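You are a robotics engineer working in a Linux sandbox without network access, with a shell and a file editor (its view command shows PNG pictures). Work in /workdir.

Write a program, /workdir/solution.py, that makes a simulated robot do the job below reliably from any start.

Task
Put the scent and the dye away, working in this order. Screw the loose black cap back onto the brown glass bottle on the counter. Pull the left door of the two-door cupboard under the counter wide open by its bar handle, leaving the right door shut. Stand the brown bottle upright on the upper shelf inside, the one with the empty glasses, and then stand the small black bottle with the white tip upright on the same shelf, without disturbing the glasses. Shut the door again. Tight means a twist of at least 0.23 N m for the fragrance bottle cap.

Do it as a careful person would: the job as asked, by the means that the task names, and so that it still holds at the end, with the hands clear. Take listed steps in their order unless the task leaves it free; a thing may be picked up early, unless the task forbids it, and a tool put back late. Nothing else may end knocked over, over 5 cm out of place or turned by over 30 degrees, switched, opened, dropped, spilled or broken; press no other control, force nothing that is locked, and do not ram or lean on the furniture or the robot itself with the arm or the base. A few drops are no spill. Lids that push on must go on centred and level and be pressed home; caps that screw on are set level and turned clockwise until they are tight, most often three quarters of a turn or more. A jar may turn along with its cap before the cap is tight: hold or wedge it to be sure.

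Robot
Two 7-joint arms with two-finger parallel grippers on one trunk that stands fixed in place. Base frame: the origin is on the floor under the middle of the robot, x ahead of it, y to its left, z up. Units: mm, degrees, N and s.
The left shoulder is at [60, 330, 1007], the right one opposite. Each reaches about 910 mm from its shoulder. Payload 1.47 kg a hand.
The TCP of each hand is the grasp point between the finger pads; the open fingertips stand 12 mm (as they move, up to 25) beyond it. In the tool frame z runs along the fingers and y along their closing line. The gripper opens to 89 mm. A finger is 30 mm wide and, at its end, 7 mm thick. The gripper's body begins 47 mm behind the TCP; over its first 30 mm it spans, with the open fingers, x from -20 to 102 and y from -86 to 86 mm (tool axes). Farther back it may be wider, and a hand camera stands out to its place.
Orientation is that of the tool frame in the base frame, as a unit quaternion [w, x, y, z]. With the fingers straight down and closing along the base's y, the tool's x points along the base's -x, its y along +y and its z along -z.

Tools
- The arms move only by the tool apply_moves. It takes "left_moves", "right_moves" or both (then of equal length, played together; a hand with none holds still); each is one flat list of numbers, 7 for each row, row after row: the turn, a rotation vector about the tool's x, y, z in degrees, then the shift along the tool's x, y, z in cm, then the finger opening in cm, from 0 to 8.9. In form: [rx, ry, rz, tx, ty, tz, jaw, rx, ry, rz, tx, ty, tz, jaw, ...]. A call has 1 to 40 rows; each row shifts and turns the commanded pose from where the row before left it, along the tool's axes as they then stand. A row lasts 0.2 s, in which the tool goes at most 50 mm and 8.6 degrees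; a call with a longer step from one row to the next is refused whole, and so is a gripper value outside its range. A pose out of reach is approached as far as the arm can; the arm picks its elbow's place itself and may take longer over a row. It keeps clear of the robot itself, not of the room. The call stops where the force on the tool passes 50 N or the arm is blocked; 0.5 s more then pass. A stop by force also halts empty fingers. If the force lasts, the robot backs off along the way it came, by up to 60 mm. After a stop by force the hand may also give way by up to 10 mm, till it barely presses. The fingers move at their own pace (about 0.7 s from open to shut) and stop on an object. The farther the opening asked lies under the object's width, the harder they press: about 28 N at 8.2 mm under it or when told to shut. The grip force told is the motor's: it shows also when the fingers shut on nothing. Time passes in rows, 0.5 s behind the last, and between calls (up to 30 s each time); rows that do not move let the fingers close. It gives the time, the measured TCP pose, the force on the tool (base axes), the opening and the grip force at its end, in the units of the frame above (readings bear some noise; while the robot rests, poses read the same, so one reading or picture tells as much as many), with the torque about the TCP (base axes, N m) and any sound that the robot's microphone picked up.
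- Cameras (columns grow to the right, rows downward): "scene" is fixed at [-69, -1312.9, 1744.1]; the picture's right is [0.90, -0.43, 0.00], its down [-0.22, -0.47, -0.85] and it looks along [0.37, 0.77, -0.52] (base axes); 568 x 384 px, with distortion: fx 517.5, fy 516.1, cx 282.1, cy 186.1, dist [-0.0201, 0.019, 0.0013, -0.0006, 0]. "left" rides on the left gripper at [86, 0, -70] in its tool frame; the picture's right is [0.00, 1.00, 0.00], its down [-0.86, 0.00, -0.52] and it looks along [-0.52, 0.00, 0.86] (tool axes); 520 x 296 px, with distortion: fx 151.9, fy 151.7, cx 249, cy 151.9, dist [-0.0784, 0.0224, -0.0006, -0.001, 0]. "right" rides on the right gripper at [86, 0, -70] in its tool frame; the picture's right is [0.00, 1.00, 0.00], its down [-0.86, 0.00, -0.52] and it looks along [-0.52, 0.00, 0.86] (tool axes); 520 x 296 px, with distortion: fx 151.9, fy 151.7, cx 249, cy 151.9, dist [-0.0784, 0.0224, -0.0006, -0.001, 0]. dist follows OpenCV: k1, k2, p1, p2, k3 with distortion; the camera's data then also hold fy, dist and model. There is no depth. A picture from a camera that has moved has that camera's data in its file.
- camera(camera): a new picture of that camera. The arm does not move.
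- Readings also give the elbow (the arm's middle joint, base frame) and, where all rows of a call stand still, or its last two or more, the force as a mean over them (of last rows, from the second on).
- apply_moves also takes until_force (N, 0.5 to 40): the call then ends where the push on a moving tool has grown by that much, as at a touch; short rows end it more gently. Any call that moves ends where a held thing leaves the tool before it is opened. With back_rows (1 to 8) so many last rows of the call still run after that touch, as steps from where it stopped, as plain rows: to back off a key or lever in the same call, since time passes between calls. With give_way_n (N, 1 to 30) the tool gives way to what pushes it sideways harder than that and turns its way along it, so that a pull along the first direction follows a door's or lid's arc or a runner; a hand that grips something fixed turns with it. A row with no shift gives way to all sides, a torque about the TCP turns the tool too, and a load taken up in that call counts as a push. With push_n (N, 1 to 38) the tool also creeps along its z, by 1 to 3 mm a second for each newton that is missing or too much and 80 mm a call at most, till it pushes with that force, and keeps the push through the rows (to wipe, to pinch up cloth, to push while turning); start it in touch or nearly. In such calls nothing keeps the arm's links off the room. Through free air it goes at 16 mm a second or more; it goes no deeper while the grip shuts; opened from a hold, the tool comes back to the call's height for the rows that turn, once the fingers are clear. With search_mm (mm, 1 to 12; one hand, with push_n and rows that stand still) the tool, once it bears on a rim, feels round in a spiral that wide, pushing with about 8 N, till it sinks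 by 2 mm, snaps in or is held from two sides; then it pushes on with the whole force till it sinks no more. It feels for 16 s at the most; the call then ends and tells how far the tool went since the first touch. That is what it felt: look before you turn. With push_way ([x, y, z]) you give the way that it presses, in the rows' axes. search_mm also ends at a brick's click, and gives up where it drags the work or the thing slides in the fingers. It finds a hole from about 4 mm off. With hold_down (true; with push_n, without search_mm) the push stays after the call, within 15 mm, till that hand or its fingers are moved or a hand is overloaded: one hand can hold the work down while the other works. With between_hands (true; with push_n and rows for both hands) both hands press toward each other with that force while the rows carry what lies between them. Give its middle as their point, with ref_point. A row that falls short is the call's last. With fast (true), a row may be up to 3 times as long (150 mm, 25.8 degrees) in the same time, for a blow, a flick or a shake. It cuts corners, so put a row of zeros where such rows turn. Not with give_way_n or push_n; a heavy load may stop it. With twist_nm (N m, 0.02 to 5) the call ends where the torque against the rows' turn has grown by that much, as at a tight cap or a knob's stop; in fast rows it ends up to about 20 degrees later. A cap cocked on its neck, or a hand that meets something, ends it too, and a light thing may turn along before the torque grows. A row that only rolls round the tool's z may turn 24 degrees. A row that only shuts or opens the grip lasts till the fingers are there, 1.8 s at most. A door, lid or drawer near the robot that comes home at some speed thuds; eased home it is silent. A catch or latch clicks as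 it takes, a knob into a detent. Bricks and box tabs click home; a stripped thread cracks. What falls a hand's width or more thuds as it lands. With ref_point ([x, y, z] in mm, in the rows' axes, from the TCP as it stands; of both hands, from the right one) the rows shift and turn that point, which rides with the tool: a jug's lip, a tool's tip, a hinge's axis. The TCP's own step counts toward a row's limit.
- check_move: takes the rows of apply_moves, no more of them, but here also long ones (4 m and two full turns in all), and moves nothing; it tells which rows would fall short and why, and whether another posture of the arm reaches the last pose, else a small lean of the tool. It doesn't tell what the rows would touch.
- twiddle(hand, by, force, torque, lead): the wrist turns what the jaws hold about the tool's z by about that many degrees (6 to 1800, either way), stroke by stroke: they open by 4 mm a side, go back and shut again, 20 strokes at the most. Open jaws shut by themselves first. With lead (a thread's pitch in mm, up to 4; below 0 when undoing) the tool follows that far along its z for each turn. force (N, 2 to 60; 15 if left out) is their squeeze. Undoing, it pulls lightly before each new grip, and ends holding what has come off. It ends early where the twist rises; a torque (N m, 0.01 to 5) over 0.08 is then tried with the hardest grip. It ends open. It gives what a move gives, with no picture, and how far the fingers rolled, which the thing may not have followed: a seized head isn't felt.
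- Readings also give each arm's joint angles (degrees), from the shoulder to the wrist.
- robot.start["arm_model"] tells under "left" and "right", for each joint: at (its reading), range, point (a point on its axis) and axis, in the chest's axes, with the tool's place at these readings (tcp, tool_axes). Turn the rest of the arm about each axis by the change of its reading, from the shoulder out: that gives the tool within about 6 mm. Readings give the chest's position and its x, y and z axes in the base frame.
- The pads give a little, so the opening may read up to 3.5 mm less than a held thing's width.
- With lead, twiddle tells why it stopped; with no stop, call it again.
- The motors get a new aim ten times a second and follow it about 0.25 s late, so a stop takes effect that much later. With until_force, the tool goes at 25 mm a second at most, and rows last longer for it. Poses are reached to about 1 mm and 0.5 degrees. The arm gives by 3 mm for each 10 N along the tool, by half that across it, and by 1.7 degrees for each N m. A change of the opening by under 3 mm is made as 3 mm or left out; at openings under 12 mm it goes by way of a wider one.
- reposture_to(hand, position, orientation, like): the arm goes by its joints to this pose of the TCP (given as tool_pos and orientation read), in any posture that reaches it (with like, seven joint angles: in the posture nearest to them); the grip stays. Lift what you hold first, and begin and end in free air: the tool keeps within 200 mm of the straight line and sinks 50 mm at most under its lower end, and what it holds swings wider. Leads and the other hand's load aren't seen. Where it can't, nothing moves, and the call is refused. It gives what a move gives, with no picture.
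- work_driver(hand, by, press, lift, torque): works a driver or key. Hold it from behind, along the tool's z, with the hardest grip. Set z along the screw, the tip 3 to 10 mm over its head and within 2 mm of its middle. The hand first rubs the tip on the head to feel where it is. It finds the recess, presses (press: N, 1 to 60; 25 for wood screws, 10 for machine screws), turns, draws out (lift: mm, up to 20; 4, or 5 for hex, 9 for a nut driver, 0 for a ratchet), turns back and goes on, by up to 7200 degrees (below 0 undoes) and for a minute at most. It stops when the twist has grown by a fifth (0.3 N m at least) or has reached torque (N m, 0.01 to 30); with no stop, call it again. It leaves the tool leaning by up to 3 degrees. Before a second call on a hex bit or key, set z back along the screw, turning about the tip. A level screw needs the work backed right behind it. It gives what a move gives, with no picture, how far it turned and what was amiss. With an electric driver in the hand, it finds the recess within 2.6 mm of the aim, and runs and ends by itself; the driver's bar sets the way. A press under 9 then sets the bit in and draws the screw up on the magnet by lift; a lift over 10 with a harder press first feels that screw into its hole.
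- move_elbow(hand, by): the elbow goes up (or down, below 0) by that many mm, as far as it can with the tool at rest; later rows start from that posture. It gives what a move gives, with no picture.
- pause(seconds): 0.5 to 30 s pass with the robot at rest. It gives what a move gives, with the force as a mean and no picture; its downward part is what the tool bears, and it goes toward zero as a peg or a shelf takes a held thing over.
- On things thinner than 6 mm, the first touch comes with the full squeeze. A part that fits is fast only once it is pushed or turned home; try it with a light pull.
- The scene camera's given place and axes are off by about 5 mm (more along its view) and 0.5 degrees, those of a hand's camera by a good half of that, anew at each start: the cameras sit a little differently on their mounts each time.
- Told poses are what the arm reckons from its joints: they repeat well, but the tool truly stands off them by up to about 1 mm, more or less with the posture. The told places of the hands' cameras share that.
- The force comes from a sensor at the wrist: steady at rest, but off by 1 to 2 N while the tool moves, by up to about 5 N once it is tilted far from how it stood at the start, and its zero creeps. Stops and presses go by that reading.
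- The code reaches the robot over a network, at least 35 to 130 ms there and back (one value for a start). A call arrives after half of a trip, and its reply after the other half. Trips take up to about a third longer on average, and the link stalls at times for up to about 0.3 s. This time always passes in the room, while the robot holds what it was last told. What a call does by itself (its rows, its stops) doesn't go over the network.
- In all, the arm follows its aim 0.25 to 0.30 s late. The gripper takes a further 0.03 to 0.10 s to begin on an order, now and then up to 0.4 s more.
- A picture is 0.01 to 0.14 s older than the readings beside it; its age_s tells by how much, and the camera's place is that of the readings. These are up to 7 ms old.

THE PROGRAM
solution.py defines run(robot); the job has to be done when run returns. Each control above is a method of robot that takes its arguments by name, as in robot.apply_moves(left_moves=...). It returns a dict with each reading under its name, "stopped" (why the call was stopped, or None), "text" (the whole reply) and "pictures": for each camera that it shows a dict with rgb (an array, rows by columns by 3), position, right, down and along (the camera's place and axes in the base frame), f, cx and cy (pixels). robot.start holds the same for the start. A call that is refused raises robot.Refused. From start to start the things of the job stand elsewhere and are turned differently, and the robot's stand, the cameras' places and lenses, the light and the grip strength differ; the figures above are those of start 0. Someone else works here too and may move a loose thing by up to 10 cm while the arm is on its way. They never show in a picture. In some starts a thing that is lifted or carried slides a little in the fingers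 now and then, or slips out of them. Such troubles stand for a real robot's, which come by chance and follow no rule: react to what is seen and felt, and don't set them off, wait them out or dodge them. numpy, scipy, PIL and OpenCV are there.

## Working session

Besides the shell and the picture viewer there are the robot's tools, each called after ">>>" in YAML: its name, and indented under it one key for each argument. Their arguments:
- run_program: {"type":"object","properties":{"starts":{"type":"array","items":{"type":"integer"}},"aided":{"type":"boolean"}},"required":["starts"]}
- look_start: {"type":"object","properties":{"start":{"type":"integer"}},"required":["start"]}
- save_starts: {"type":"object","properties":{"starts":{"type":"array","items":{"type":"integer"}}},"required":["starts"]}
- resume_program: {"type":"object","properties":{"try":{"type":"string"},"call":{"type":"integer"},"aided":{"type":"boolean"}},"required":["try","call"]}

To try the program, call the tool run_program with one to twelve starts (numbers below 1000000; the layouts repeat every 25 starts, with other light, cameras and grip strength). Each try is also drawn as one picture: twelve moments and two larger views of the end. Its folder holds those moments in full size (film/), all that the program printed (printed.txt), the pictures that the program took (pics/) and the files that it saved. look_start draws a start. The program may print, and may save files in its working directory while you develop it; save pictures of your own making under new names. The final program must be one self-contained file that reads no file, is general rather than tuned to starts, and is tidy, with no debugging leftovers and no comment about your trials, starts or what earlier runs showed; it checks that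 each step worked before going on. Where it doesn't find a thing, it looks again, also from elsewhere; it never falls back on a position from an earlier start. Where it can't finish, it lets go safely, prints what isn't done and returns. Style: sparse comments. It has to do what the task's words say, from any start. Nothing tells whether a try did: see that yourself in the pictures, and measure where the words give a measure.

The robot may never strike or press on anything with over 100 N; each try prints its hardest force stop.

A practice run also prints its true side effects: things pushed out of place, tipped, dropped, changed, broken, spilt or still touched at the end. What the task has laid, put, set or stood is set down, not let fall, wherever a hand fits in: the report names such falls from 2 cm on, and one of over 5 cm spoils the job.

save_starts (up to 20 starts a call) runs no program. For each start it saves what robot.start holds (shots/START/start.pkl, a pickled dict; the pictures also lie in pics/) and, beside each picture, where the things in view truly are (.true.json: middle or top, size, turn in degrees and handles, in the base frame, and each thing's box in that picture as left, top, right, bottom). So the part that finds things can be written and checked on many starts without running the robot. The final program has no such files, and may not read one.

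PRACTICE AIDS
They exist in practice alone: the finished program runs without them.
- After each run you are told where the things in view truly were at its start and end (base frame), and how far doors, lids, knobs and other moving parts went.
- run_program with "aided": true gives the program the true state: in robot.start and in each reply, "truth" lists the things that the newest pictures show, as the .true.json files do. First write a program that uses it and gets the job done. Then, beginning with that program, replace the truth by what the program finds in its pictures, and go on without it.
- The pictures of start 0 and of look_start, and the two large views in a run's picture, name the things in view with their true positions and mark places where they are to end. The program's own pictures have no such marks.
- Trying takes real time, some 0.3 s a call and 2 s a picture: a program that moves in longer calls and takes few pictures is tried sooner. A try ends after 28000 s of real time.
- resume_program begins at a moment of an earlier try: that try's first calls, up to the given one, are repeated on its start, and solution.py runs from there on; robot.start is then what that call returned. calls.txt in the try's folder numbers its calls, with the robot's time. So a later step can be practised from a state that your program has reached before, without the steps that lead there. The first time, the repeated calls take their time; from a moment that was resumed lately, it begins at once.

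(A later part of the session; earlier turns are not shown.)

View /workdir/dev/m0.png

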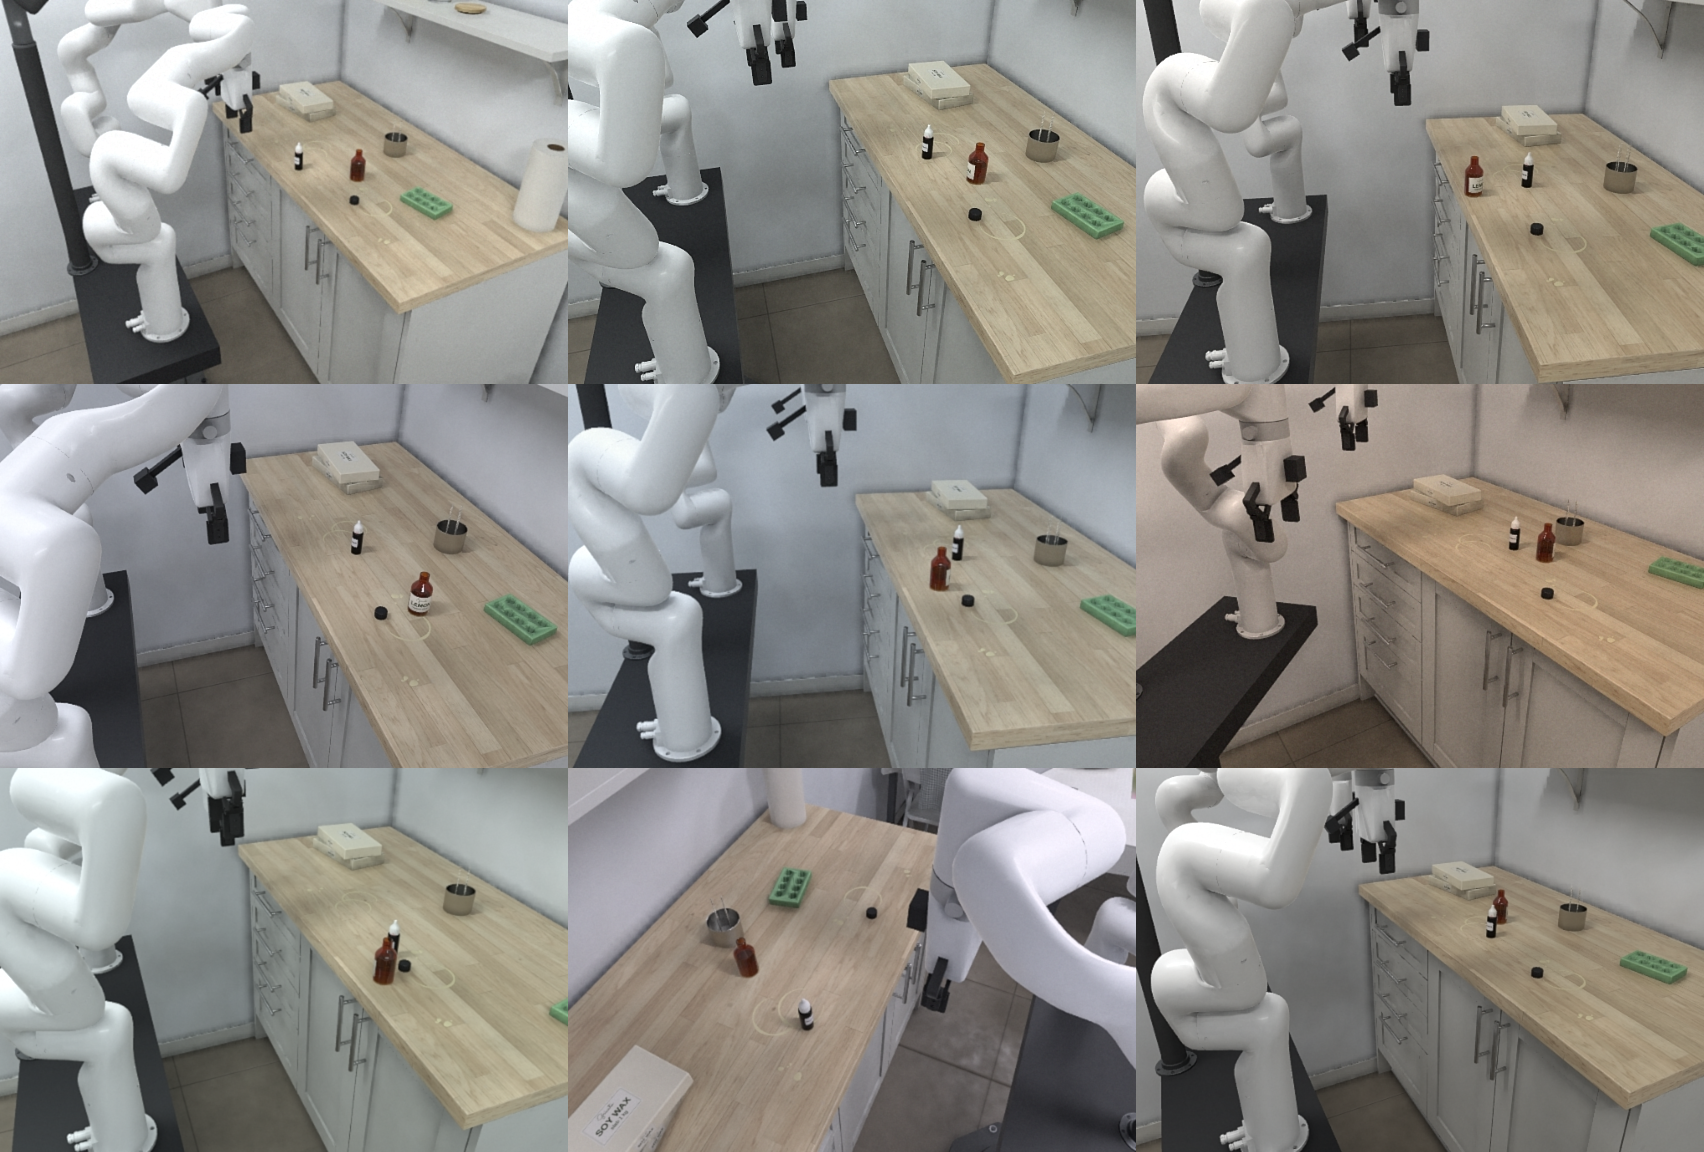

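View /workdir/dev/m1.png

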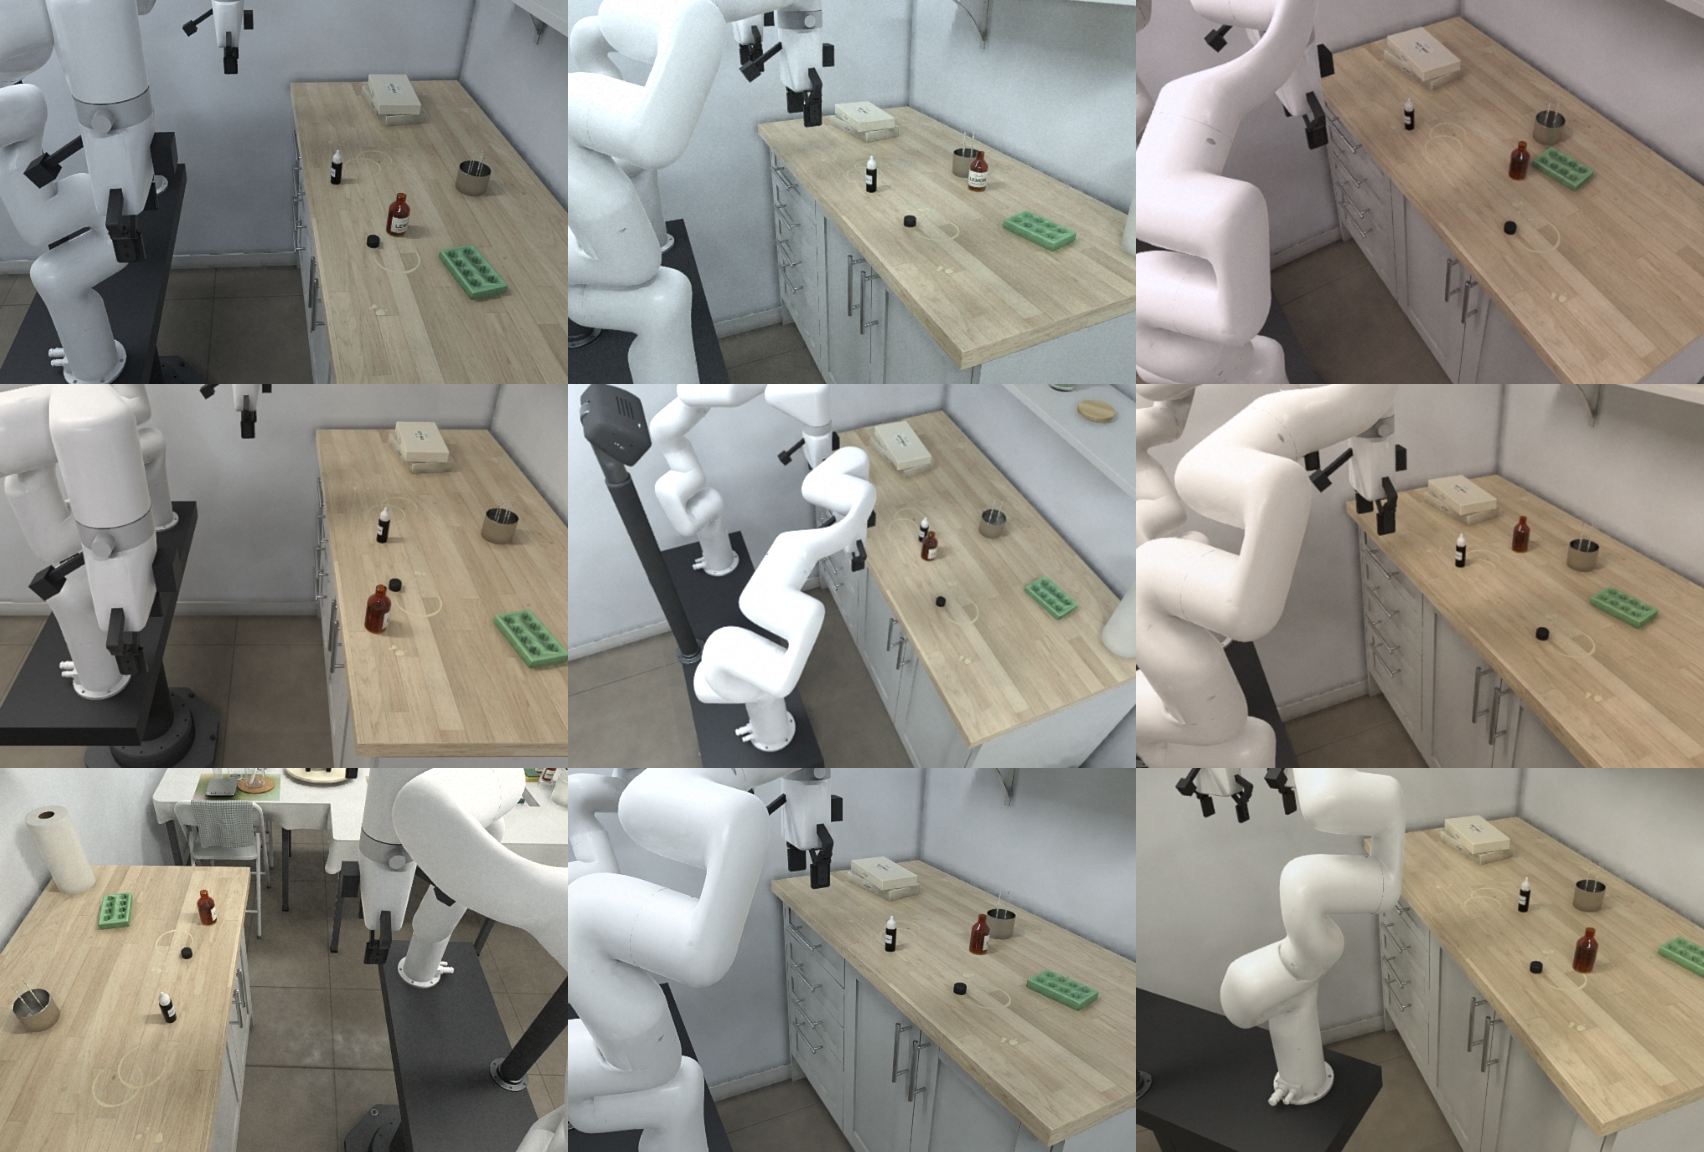

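View /workdir/dev/m2.png

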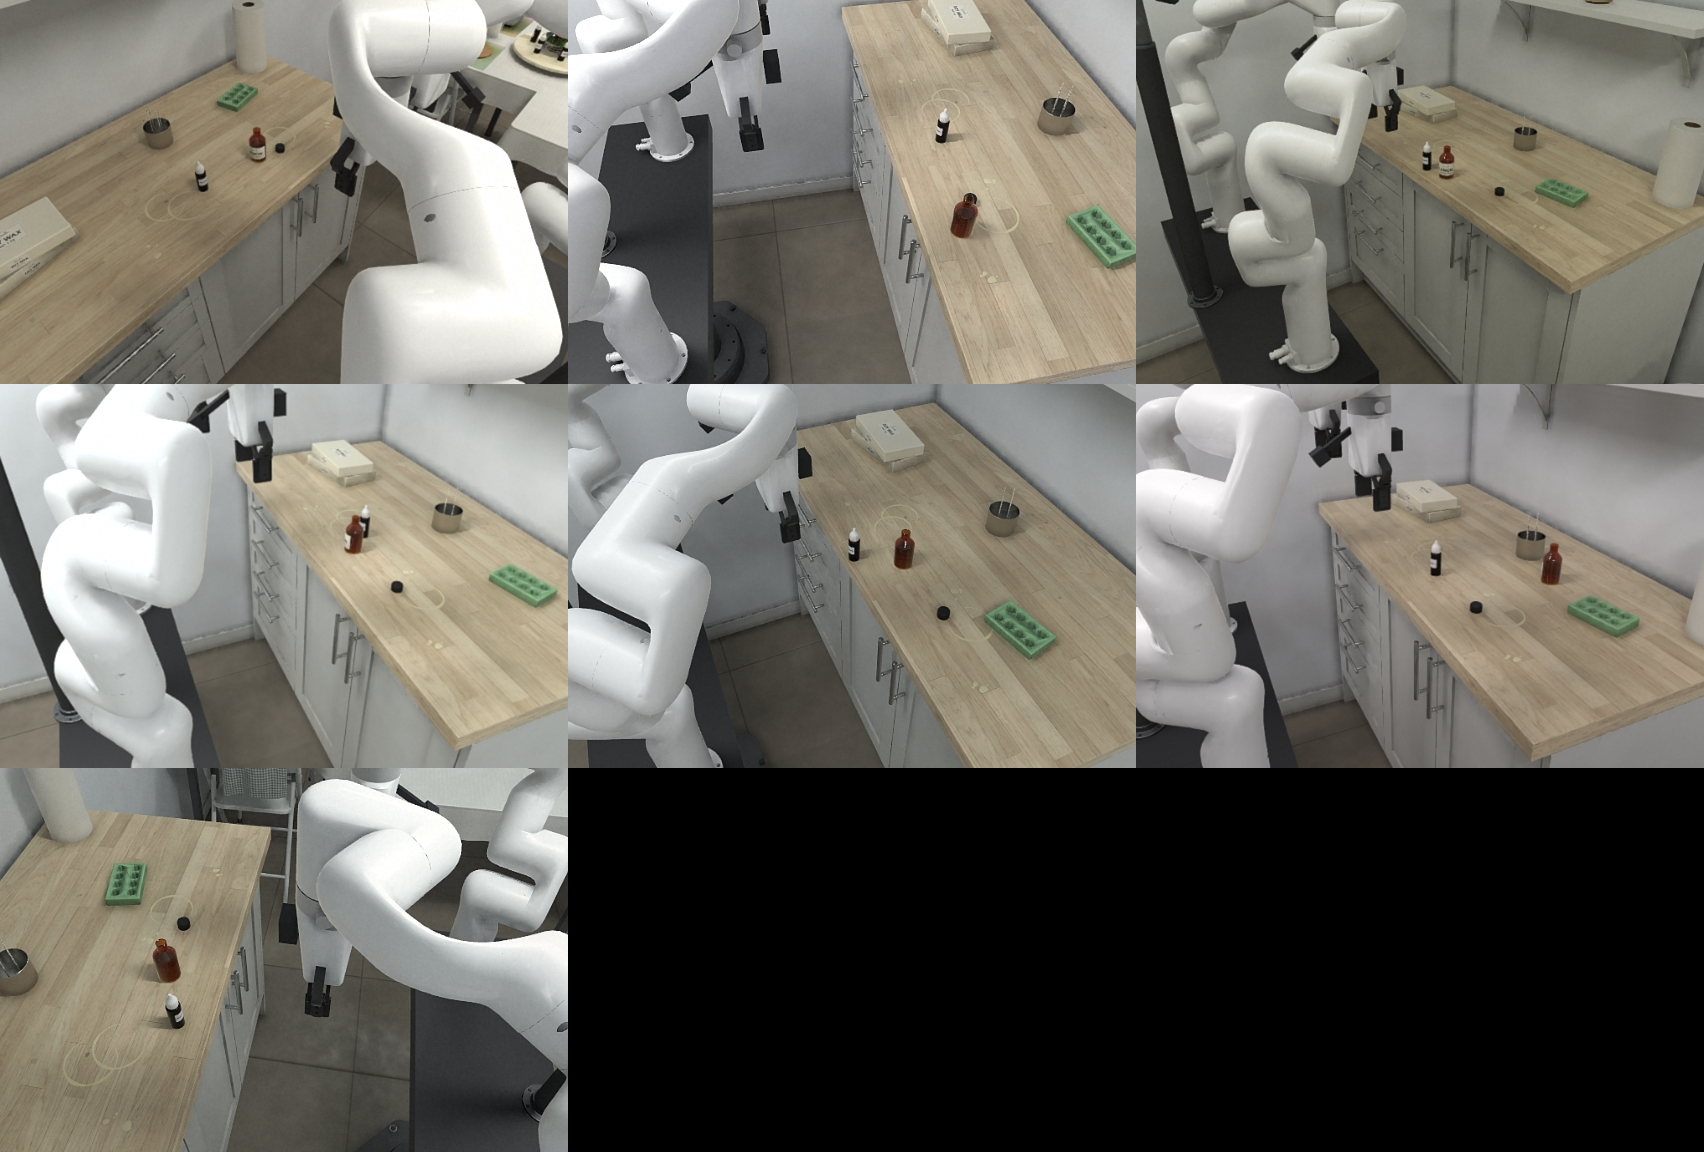

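```bash
cd /workdir; cat > dev/mont.py <<'E'
import sys
from PIL import Image
# usage: mont.py out cols scale files...
out=sys.argv[1]; cols=int(sys.argv[2]); sc=float(sys.argv[3]); fs=sys.argv[4:]
ims=[Image.open(f).convert('RGB') for f in fs]
ims=[im.resize((int(im.width*sc),int(im.height*sc)),Image.BICUBIC) for im in ims]
w=max(i.width for i in ims); h=max(i.height for i in ims)
M=Image.new('RGB',(w*cols,h*((len(ims)+cols-1)//cols)))
for i,im in enumerate(ims): M.paste(im,((i%cols)*w,(i//cols)*h))
M.save(out)
E
python3 dev/mont.py dev/a.png 3 1 shots/{5,17,7,12,13,19}/pics/000_{left,right}.png
python3 dev/mont.py dev/b.png 2 1.6 shots/{13,5}/pics/000_scene.png
python3 - <<'E'
import pickle
for s in range(25):
    d=pickle.load(open(f'shots/{s}/start.pkl','rb'))
    p=d['pictures']
    print(s,d['left_orientation'],d['right_orientation'],d['left_joint angles'],d['right_joint angles'],p['left']['cx'],p['right']['cx'],p['scene']['f'],p['left']['dist'][:2])
E
```

```text
0 [0.0, -0.001, 1.0, 0.0] [0.0, 0.0, 1.0, 0.0] [41.0, -11.5, -4.3, 91.6, -0.8, 99.8, -143.1] [65.9, -28.8, -24.6, 101.1, -12.0, 105.2, -139.2] 249.0 249.0 517.5 [-0.0784  0.0224]
1 [-0.001, 0.0, 1.0, 0.001] [0.0, 0.001, 1.0, 0.001] [63.0, -19.8, -23.0, 96.3, -7.8, 102.0, -140.3] [53.4, -23.0, -8.9, 84.1, -3.9, 118.5, -136.6] 249.0 249.0 517.5 [-0.0784  0.0224]
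2 [0.0, 0.0, 1.0, 0.0] [0.0, 0.0, 1.0, 0.0] [41.0, -13.4, 0.5, 73.4, 0.1, 120.0, -138.5] [63.3, -16.7, -23.4, 88.7, -6.9, 106.5, -141.2] 249.0 249.0 517.5 [-0.0784  0.0224]
3 [0.0, 0.0, 1.0, 0.0] [0.0, 0.0, 1.0, 0.0] [53.3, -20.4, -16.8, 93.5, -6.0, 106.0, -144.1] [72.5, -22.5, -29.1, 87.6, -11.6, 111.9, -139.0] 249.0 249.0 517.5 [-0.0784  0.0224]
4 [0.0, 0.0, 1.0, 0.0] [0.0, 0.0, 1.0, 0.001] [51.9, -20.0, -15.7, 94.1, -5.5, 105.1, -144.3] [65.7, -24.0, -24.8, 96.0, -10.2, 105.8, -140.1] 249.0 249.0 517.5 [-0.0784  0.0224]
5 [0.0, 0.0, 1.0, 0.0] [0.0, 0.001, 1.0, 0.0] [-68.1, -32.1, 23.2, 99.0, 12.9, 110.6, 136.5] [49.8, -2.7, 4.7, 87.0, 0.2, 95.6, -125.4] 249.0 249.0 498.2 [-0.0784  0.0224]
6 [-0.001, 0.001, 1.0, 0.001] [0.001, 0.001, 1.0, 0.0] [37.0, -10.3, 0.7, 95.1, 0.1, 95.3, -142.4] [67.2, -25.2, -25.2, 80.1, -12.4, 122.3, -142.5] 249.0 249.0 517.5 [-0.0784  0.0224]
7 [-0.001, 0.001, 1.0, 0.001] [0.001, 0.001, 1.0, 0.0] [47.5, -15.6, -13.4, 81.6, -3.9, 113.6, -147.1] [65.3, -18.9, -24.7, 92.9, -8.1, 104.2, -140.1] 249.0 249.0 465.8 [-0.0784  0.0224]
8 [0.0, 0.0, 1.0, 0.0] [0.0, 0.0, 1.0, 0.0] [49.2, -16.5, -12.3, 96.5, -3.5, 99.6, -143.2] [65.7, -23.0, -24.8, 97.4, -9.7, 103.5, -139.6] 249.0 249.0 480.6 [-0.0784  0.0224]
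9 [-0.001, 0.0, 1.0, 0.0] [0.001, 0.001, 1.0, 0.001] [61.6, -23.5, -22.3, 97.2, -9.0, 104.6, -141.2] [-46.1, -20.9, 0.5, 84.8, 0.4, 116.1, 134.6] 249.0 249.0 517.5 [-0.0784  0.0224]
10 [0.0, 0.0, 1.0, 0.0] [0.0, 0.0, 1.0, 0.0] [60.9, -22.1, -22.0, 90.1, -8.6, 110.3, -142.6] [59.0, -19.2, -20.2, 95.1, -6.7, 103.0, -141.7] 249.0 249.0 517.5 [-0.0784  0.0224]
11 [0.0, 0.0, 1.0, 0.0] [-0.001, -0.004, 1.0, -0.001] [42.5, -10.2, 2.3, 76.5, 0.5, 113.7, -135.0] [50.5, -20.3, -7.2, 80.5, -2.8, 119.7, -138.1] 249.0 249.0 517.5 [-0.0784  0.0224]
12 [0.001, 0.0, 1.0, 0.001] [0.0, 0.0, 1.0, 0.0] [37.0, -10.4, 0.6, 95.2, 0.0, 95.2, -142.3] [-35.4, -10.6, -16.0, 90.2, -3.0, 100.0, 128.4] 249.0 249.0 517.5 [-0.0784  0.0224]
13 [0.0, 0.0, 1.0, 0.0] [-0.001, 0.001, 1.0, -0.001] [52.9, -14.8, -14.8, 94.1, -3.8, 100.2, -142.1] [68.0, -29.3, -26.0, 103.0, -12.7, 103.6, -137.9] 249.0 249.0 517.5 [-0.0784  0.0224]
14 [0.0, 0.0, 1.0, -0.001] [0.0, 0.0, 1.0, 0.0] [53.6, -23.2, -17.6, 91.1, -7.2, 111.0, -145.3] [55.7, -13.2, -17.6, 86.4, -4.1, 106.2, -142.6] 249.0 249.0 517.5 [-0.0784  0.0224]
15 [0.0, 0.0, 1.0, 0.0] [0.0, 0.0, 1.0, 0.0] [42.7, -6.6, 3.9, 73.0, 0.5, 113.7, -133.2] [-27.3, -8.5, -23.3, 83.1, -3.5, 104.7, 128.8] 249.0 249.0 424.8 [-0.0784  0.0224]
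16 [0.0, 0.0, 1.0, 0.0] [0.0, 0.0, 1.0, 0.0] [75.9, -24.0, -30.7, 86.2, -13.2, 114.2, -138.0] [72.8, -23.7, -29.0, 89.7, -12.1, 110.9, -138.5] 249.0 249.0 517.5 [-0.0784  0.0224]
17 [0.0, -0.001, 1.0, 0.0] [0.001, -0.002, 1.0, 0.0] [47.0, -1.8, 6.2, 78.7, 0.2, 103.1, -126.8] [65.0, -41.4, -20.1, 94.9, -15.9, 123.7, -139.6] 249.0 249.0 517.5 [-0.0784  0.0224]
18 [0.0, 0.0, 1.0, 0.0] [-0.001, 0.0, 1.0, -0.002] [39.2, -12.7, 3.9, 79.2, 0.9, 113.4, -136.7] [65.9, -27.0, -24.7, 100.6, -11.4, 104.2, -139.2] 249.0 249.0 410.5 [-0.0784  0.0224]
19 [0.001, 0.002, 1.0, 0.0] [0.001, 0.0, 1.0, 0.0] [63.7, -16.8, -23.7, 88.9, -7.0, 106.3, -141.2] [70.8, -30.2, -26.5, 94.2, -14.1, 112.5, -138.1] 249.0 249.0 517.5 [-0.0784  0.0224]
20 [0.0, 0.0, 1.0, 0.0] [0.0, 0.0, 1.0, 0.0] [65.0, -16.5, -24.6, 89.1, -7.0, 105.8, -140.6] [65.9, -24.6, -24.9, 98.6, -10.4, 103.8, -139.5] 249.0 249.0 517.5 [-0.0784  0.0224]
21 [0.001, 0.0, 1.0, -0.001] [0.0, 0.001, 1.0, 0.0] [59.9, -24.6, -12.6, 82.8, -6.1, 121.0, -134.7] [37.7, -8.5, 5.9, 71.2, 1.0, 117.3, -136.0] 249.0 249.0 481.8 [-0.0784  0.0224]
22 [0.0, 0.0, 1.0, 0.001] [0.0, 0.0, 1.0, 0.0] [52.9, -14.0, -14.5, 94.5, -3.5, 99.1, -141.7] [69.3, -27.0, -26.6, 95.4, -12.4, 108.7, -138.7] 249.0 249.0 517.5 [-0.0784  0.0224]
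23 [0.0, 0.0, 1.0, 0.0] [0.0, 0.001, 1.0, 0.0] [53.7, -13.3, -16.9, 82.5, -4.1, 110.2, -144.2] [56.3, -14.7, -17.8, 90.6, -4.6, 103.4, -142.0] 249.0 249.0 517.5 [-0.0784  0.0224]
24 [0.0, -0.001, 1.0, 0.0] [0.001, 0.0, 1.0, 0.001] [40.3, -11.1, -4.4, 87.6, -0.9, 103.4, -144.1] [68.3, -31.9, -25.8, 103.5, -13.8, 105.2, -137.7] 249.0 249.0 517.5 [-0.0784  0.0224]
```

View /workdir/dev/a.png

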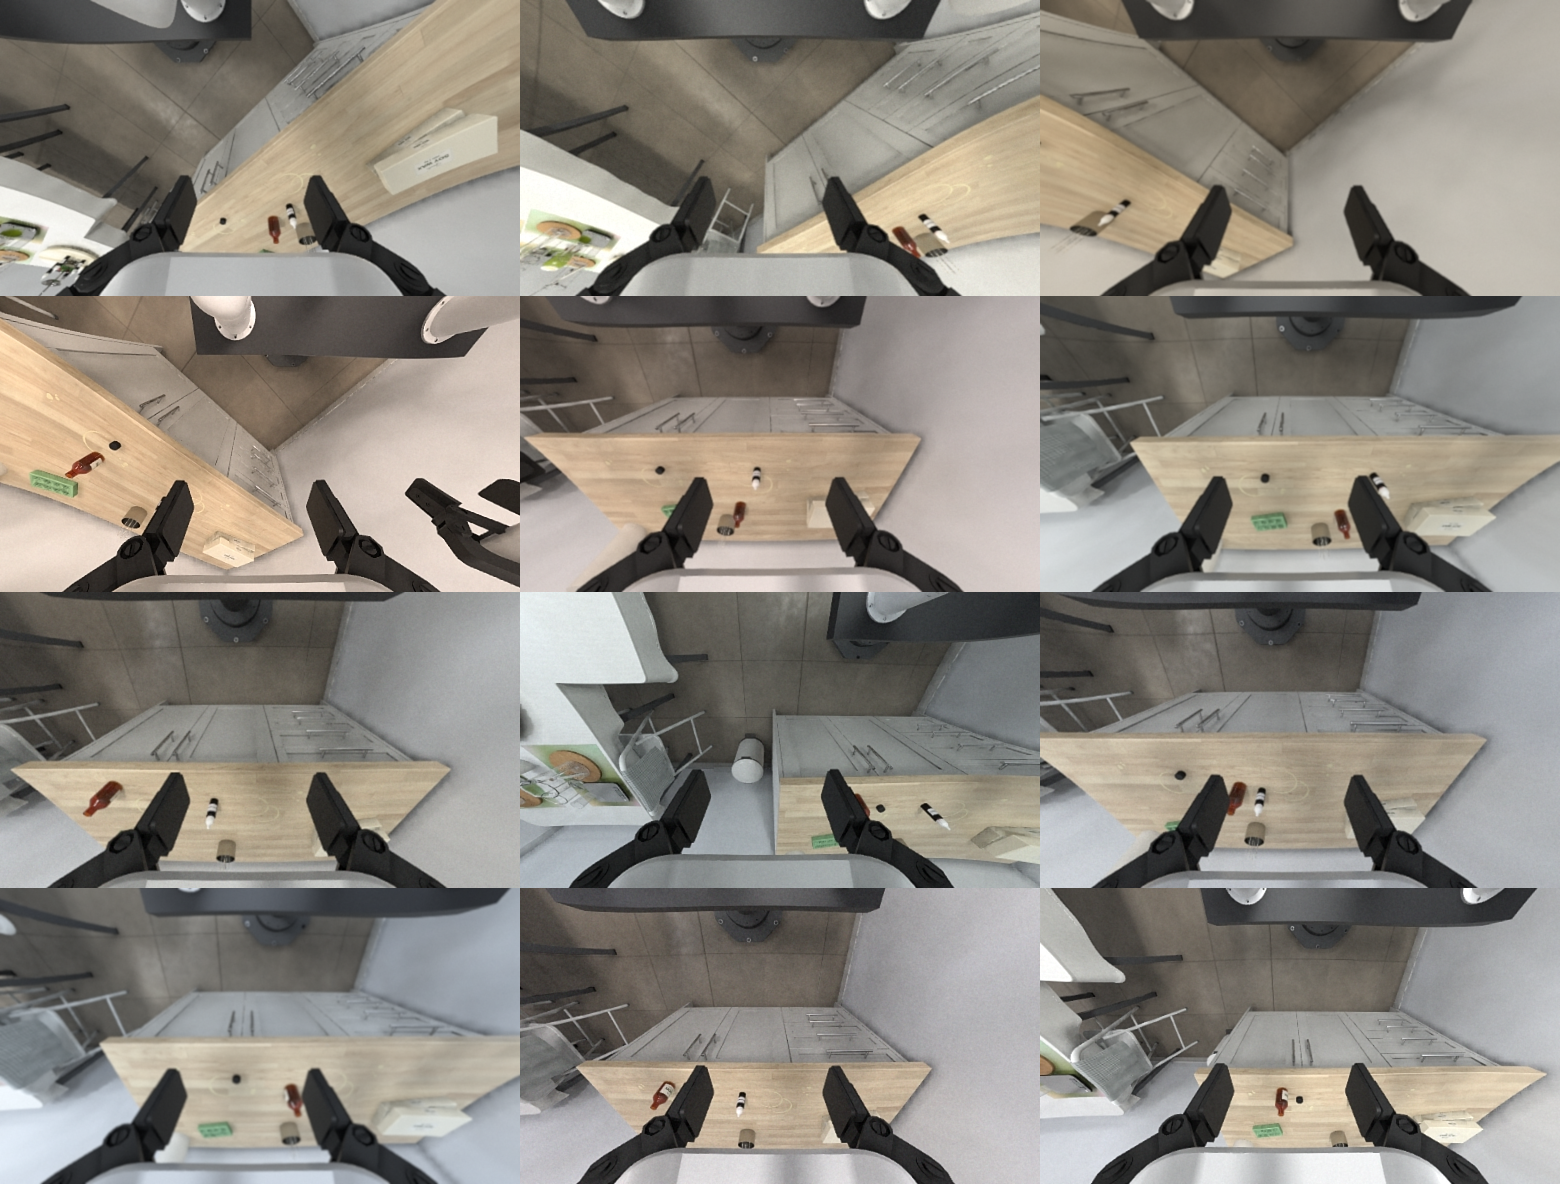

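View /workdir/dev/b.png

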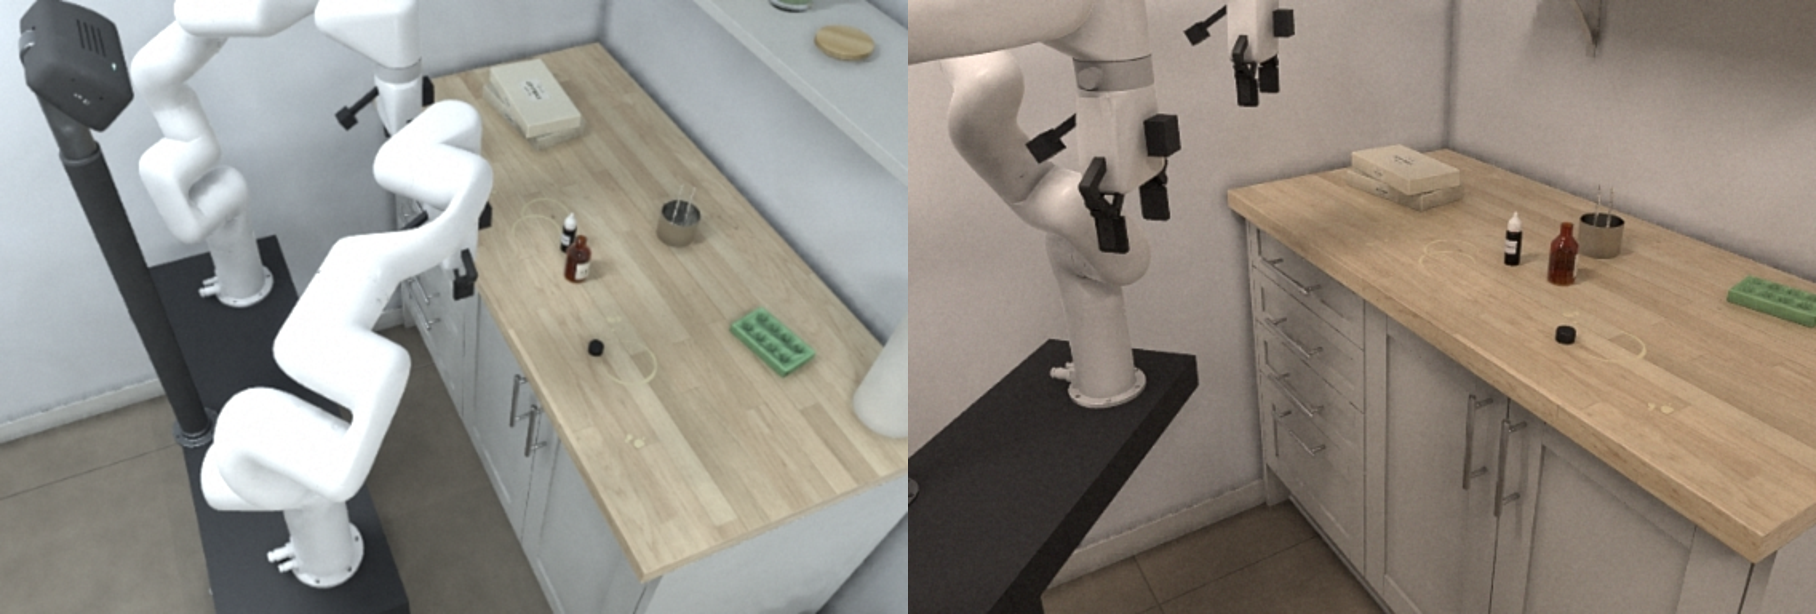

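```bash
cd /workdir; cat > dev/base.py <<'E'
import numpy as np, time, pickle, json
from scipy.spatial.transform import Rotation as Rot
def quat2R(q): return Rot.from_quat([q[1],q[2],q[3],q[0]]).as_matrix()
def R2quat(R):
    q=Rot.from_matrix(R).as_quat(); return [float(q[3]),float(q[0]),float(q[1]),float(q[2])]
def Rz(a): return Rot.from_euler('z',a,degrees=True).as_matrix()
def aim(yaw,pitch,roll=0):
    # pitch: degrees below horizontal; roll 0: camera below/behind, 180: camera on top
    y,p=np.radians(yaw),np.radians(pitch)
    z=np.array([np.cos(y)*np.cos(p),np.sin(y)*np.cos(p),-np.sin(p)])
    yy=np.array([-np.sin(y),np.cos(y),0.])
    return np.column_stack([np.cross(yy,z),yy,z])@Rz(roll)
class B:
    def __init__(s,robot):
        s.r=robot; s.last=robot.start; s.jaw={h:min(89,robot.start[h+'_gripper_width']) for h in('left','right')}; s.log=[]
    def pose(s,h): return np.array(s.last[h+'_tool_pos']),quat2R(s.last[h+'_orientation'])
    def call(s,name,**k):
        t=time.time()
        r=getattr(s.r,name)(**k)
        if 'left_tool_pos' in r: s.last=r
        s.log.append((name,k,{a:b for a,b in r.items() if a!='pictures'}))
        return r
    def show(s,h,tag=''):
        r=s.last
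        print(tag,'t',r['time_s'],h,r[h+'_tool_pos'],r[h+'_orientation'],'F',r[h+'_force'],'T',r[h+'_wrist_torque'],'w',r[h+'_gripper_width'],r[h+'_grip_force'],'q',r[h+'_joint angles'],'stop',r['stopped'])
    def rows(s,h,way,jaw=None,step=40,turn=7):
        p,R=s.pose(h); out=[]
        if jaw is not None: s.jaw[h]=jaw
        for p1,R1 in way:
            p1=np.array(p1,float); rv=Rot.from_matrix(R.T@R1).as_rotvec()
            n=max(1,int(np.ceil(max(np.linalg.norm(p1-p)/step,np.degrees(np.linalg.norm(rv))/turn))))
            d=(p1-p)/n; dR=Rot.from_rotvec(rv/n).as_matrix()
            for i in range(n):
                out.append(list(np.degrees(rv/n))+list(R.T@d/10)+[s.jaw[h]/10]); R=R@dR
            p=p1
        return out
    def go(s,h,way,jaw=None,step=40,turn=7,**k):
        rows=s.rows(h,way,jaw,step,turn)
        for i in range(0,len(rows),40):
            r=s.call('apply_moves',**{h+'_moves':[float(x) for row in rows[i:i+40] for x in row]},**k)
            if r['stopped']: break
        s.show(h,'go')
        return r
    def grip(s,h,w):
        s.jaw[h]=w
        r=s.call('apply_moves',**{h+'_moves':[0,0,0,0,0,0,w/10]}); s.show(h,'grip'); return r
    def pic(s,c): return s.call('camera',camera=c)
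    def truth(s,r=None):
        return (r or s.last).get('truth')
    def dump(s): pickle.dump(s.log,open('log.pkl','wb'))
E
cat > dev/e1.py <<'E'
def run(robot):
    b=B(robot)
    print([m for m in dir(robot) if not m.startswith('_')])
    print(robot.start.get('truth'))
    t=time.time()
    r=b.call('apply_moves',right_moves=[0,8,0,0,0,4,8.9]); print(time.time()-t); print(r['text']); print(r.keys(), type(r['pictures']), list(r['pictures']))
    r=b.call('apply_moves',right_moves=[0,0,0,0,0,-4,8.9,0,-8,0,0,0,0,8.9]); b.show('right')
    t=time.time()
    r=b.call('check_move',right_moves=[0,0,0,-30,0,0,8.9,0,0,0,-50,0,0,8.9]); print(time.time()-t,r)
    r=b.call('check_move',right_moves=[0,0,0,-10,0,0,8.9]); print(r)
    t=time.time()
    r=b.pic('scene'); print(time.time()-t,r['text'],r.keys())
    b.go('left',[((400,330,1200),aim(0,90))])
    b.go('right',[((420,-220,1000),aim(0,60))])
    b.pic('right'); b.pic('scene')
    b.go('right',[((440,-220,880),aim(0,40))])
    b.pic('right'); b.pic('scene'); b.pic('left')
    b.go('right',[((490,-220,800),aim(0,40))],jaw=50)
    b.pic('right'); b.pic('scene')
    b.go('right',[((535,-220,760),aim(0,40))],step=15)
    b.pic('right'); b.pic('scene')
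    b.grip('right',0)
    b.pic('right'); b.pic('scene')
    piv=np.array([573,129,0.]); h0=np.array([535,-220,760.])
    for a0 in range(0,90,15):
        way=[(piv+Rz(-a)@(h0-piv),aim(-a*0.5,40+a*0.3)) for a in np.arange(a0+3,a0+16,3)]
        r=b.go('right',way,step=20)
        print([ (t['name'],t.get('now')) for t in r.get('truth',[]) if 'now' in t], [l for l in r['text'].split('\n') if 'sound' in l])
        if r['stopped']: break
    b.pic('right'); b.pic('scene'); b.pic('left')
    b.dump()
E
cat dev/base.py dev/e1.py > solution.py
```

```text
(no output)
```

>>> run_program:
  starts: [0]
  aided: true

```text
start 0: the program ran to its end; ended at 23 s after 31 calls; force stops 0; side effects: counter u2 door1 is still touched; picture: runs/003_start0/film.png
truly, at the start (base frame, mm): lemon fragrance bottle middle [742.0, -156.0, 960.0], turned 164.0 degrees; left wax counter cupboard door middle [582.0, -64.0, 510.0], turned to 0.0 degrees (shut 0.0, open 94.0); dye bottle middle [605.0, -20.0, 954.0], turned -90.0 degrees; dropper cap middle [605.0, -20.0, 989.0], turned -90.0 degrees; fragrance bottle cap middle [660.0, -270.0, 919.0], turned -90.0 degrees
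truly, at the end (base frame, mm): lemon fragrance bottle middle [742.0, -156.0, 960.0], turned 164.0 degrees; left wax counter cupboard door middle [380.0, 118.0, 510.0], turned to 89.3 degrees (shut 0.0, open 94.0); dye bottle middle [605.0, -20.0, 954.0], turned -90.0 degrees
truly, parts that move: left wax counter cupboard door turns from 0 (shut) to 94 (open) degrees: 0 at the start, 0 to 89.3 on the way, 89.3 at the end; right wax counter cupboard door turns from 0 (shut) to 94 (open) degrees: 0 at the start, 0 to 0 on the way, 0 at the end
330.7, 1199.2] [0.0, -0.002, 1.0, -0.001] F [-0.3, -0.2, 0.3] T [0.02, -0.05, -0.01] w 88.8 0.1 q [32.0, -23.2, -22.2, 98.7, -8.7, 102.7, -170.3] stop None
go t 5.9 right [419.9, -219.5, 1001.0] [0.26, -0.002, 0.966, -0.001] F [-0.3, 0.2, 0.1] T [-0.03, -0.03, -0.01] w 88.8 0.1 q [52.7, -44.5, -27.7, 153.6, -46.2, 47.7, -126.4] stop None
go t 7.6 right [440.4, -220.3, 879.5] [0.423, 0.003, 0.906, 0.001] F [0.6, -0.4, 0.3] T [0.03, 0.1, 0.05] w 88.8 0.1 q [45.2, -21.0, -30.8, 160.9, -124.8, 23.4, -50.5] stop None
go t 9.0 right [490.6, -220.3, 800.2] [0.423, 0.002, 0.906, 0.001] F [0.4, -0.1, 0.3] T [0.02, 0.07, 0.01] w 50.0 0.1 q [53.5, 8.5, -35.2, 147.4, -152.9, 24.5, -8.9] stop None
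go t 10.6 right [534.0, -219.1, 758.9] [0.421, -0.003, 0.907, -0.002] F [0.2, -0.3, 0.3] T [0.03, 0.06, 0.03] w 50.0 0.1 q [47.0, 23.2, -28.8, 137.0, -161.3, 25.1, 4.2] stop None
grip t 12.0 right [533.6, -219.6, 759.1] [0.421, -0.003, 0.907, -0.001] F [-0.2, -1.0, 0.4] T [0.04, 0.04, 0.07] w 11.6 27.6 q [47.0, 23.1, -28.8, 137.1, -161.5, 25.1, 4.3] stop None
go t 13.8 right [446.2, -198.1, 759.2] [0.388, 0.061, 0.92, -0.025] F [1.6, 1.5, -0.2] T [0.02, -0.07, -0.07] w 11.6 28.3 q [60.9, 13.6, -33.9, 149.8, -134.6, 26.5, -10.9] stop None
[('left wax counter cupboard door', 15.0), ('right wax counter cupboard door', 0.0)] []
go t 15.5 right [367.0, -154.3, 759.4] [0.347, 0.126, 0.928, -0.048] F [3.3, 2.8, -4.1] T [-0.03, -0.05, -0.21] w 11.6 28.3 q [70.4, 6.4, -28.2, 156.8, -100.6, 31.7, -26.1] stop None
[('left wax counter cupboard door', 30.1), ('right wax counter cupboard door', 0.0)] []
go t 17.2 right [301.2, -90.8, 759.6] [0.309, 0.184, 0.931, -0.06] F [8.6, 5.5, -6.4] T [0.09, -0.2, -0.13] w 11.6 27.8 q [78.0, 6.8, -17.9, 153.9, -70.4, 36.7, -33.0] stop None
[('left wax counter cupboard door', 45.3)] []
go t 18.8 right [255.0, -14.3, 759.8] [0.274, 0.25, 0.926, -0.071] F [16.7, 6.2, -9.2] T [0.01, -0.1, 0.01] w 11.6 28.2 q [85.5, 13.9, -13.1, 142.1, -46.2, 42.1, -37.4] stop None
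[('left wax counter cupboard door', 60.0)] []
go t 20.8 right [226.4, 71.1, 760.1] [0.234, 0.314, 0.917, -0.076] F [14.2, 1.2, -4.5] T [0.05, -2.54, -0.11] w 11.6 28.2 q [85.2, 23.5, -7.4, 125.0, -30.8, 48.8, -40.1] stop None
[('left wax counter cupboard door', 74.3)] []
go t 22.6 right [220.6, 166.2, 760.7] [0.185, 0.373, 0.906, -0.082] F [7.9, -1.6, -1.5] T [-0.41, -1.13, -0.04] w 12.0 28.6 q [83.9, 36.4, -5.5, 101.7, -18.6, 57.4, -44.0] stop None
[('left wax counter cupboard door', 89.3)] []
```

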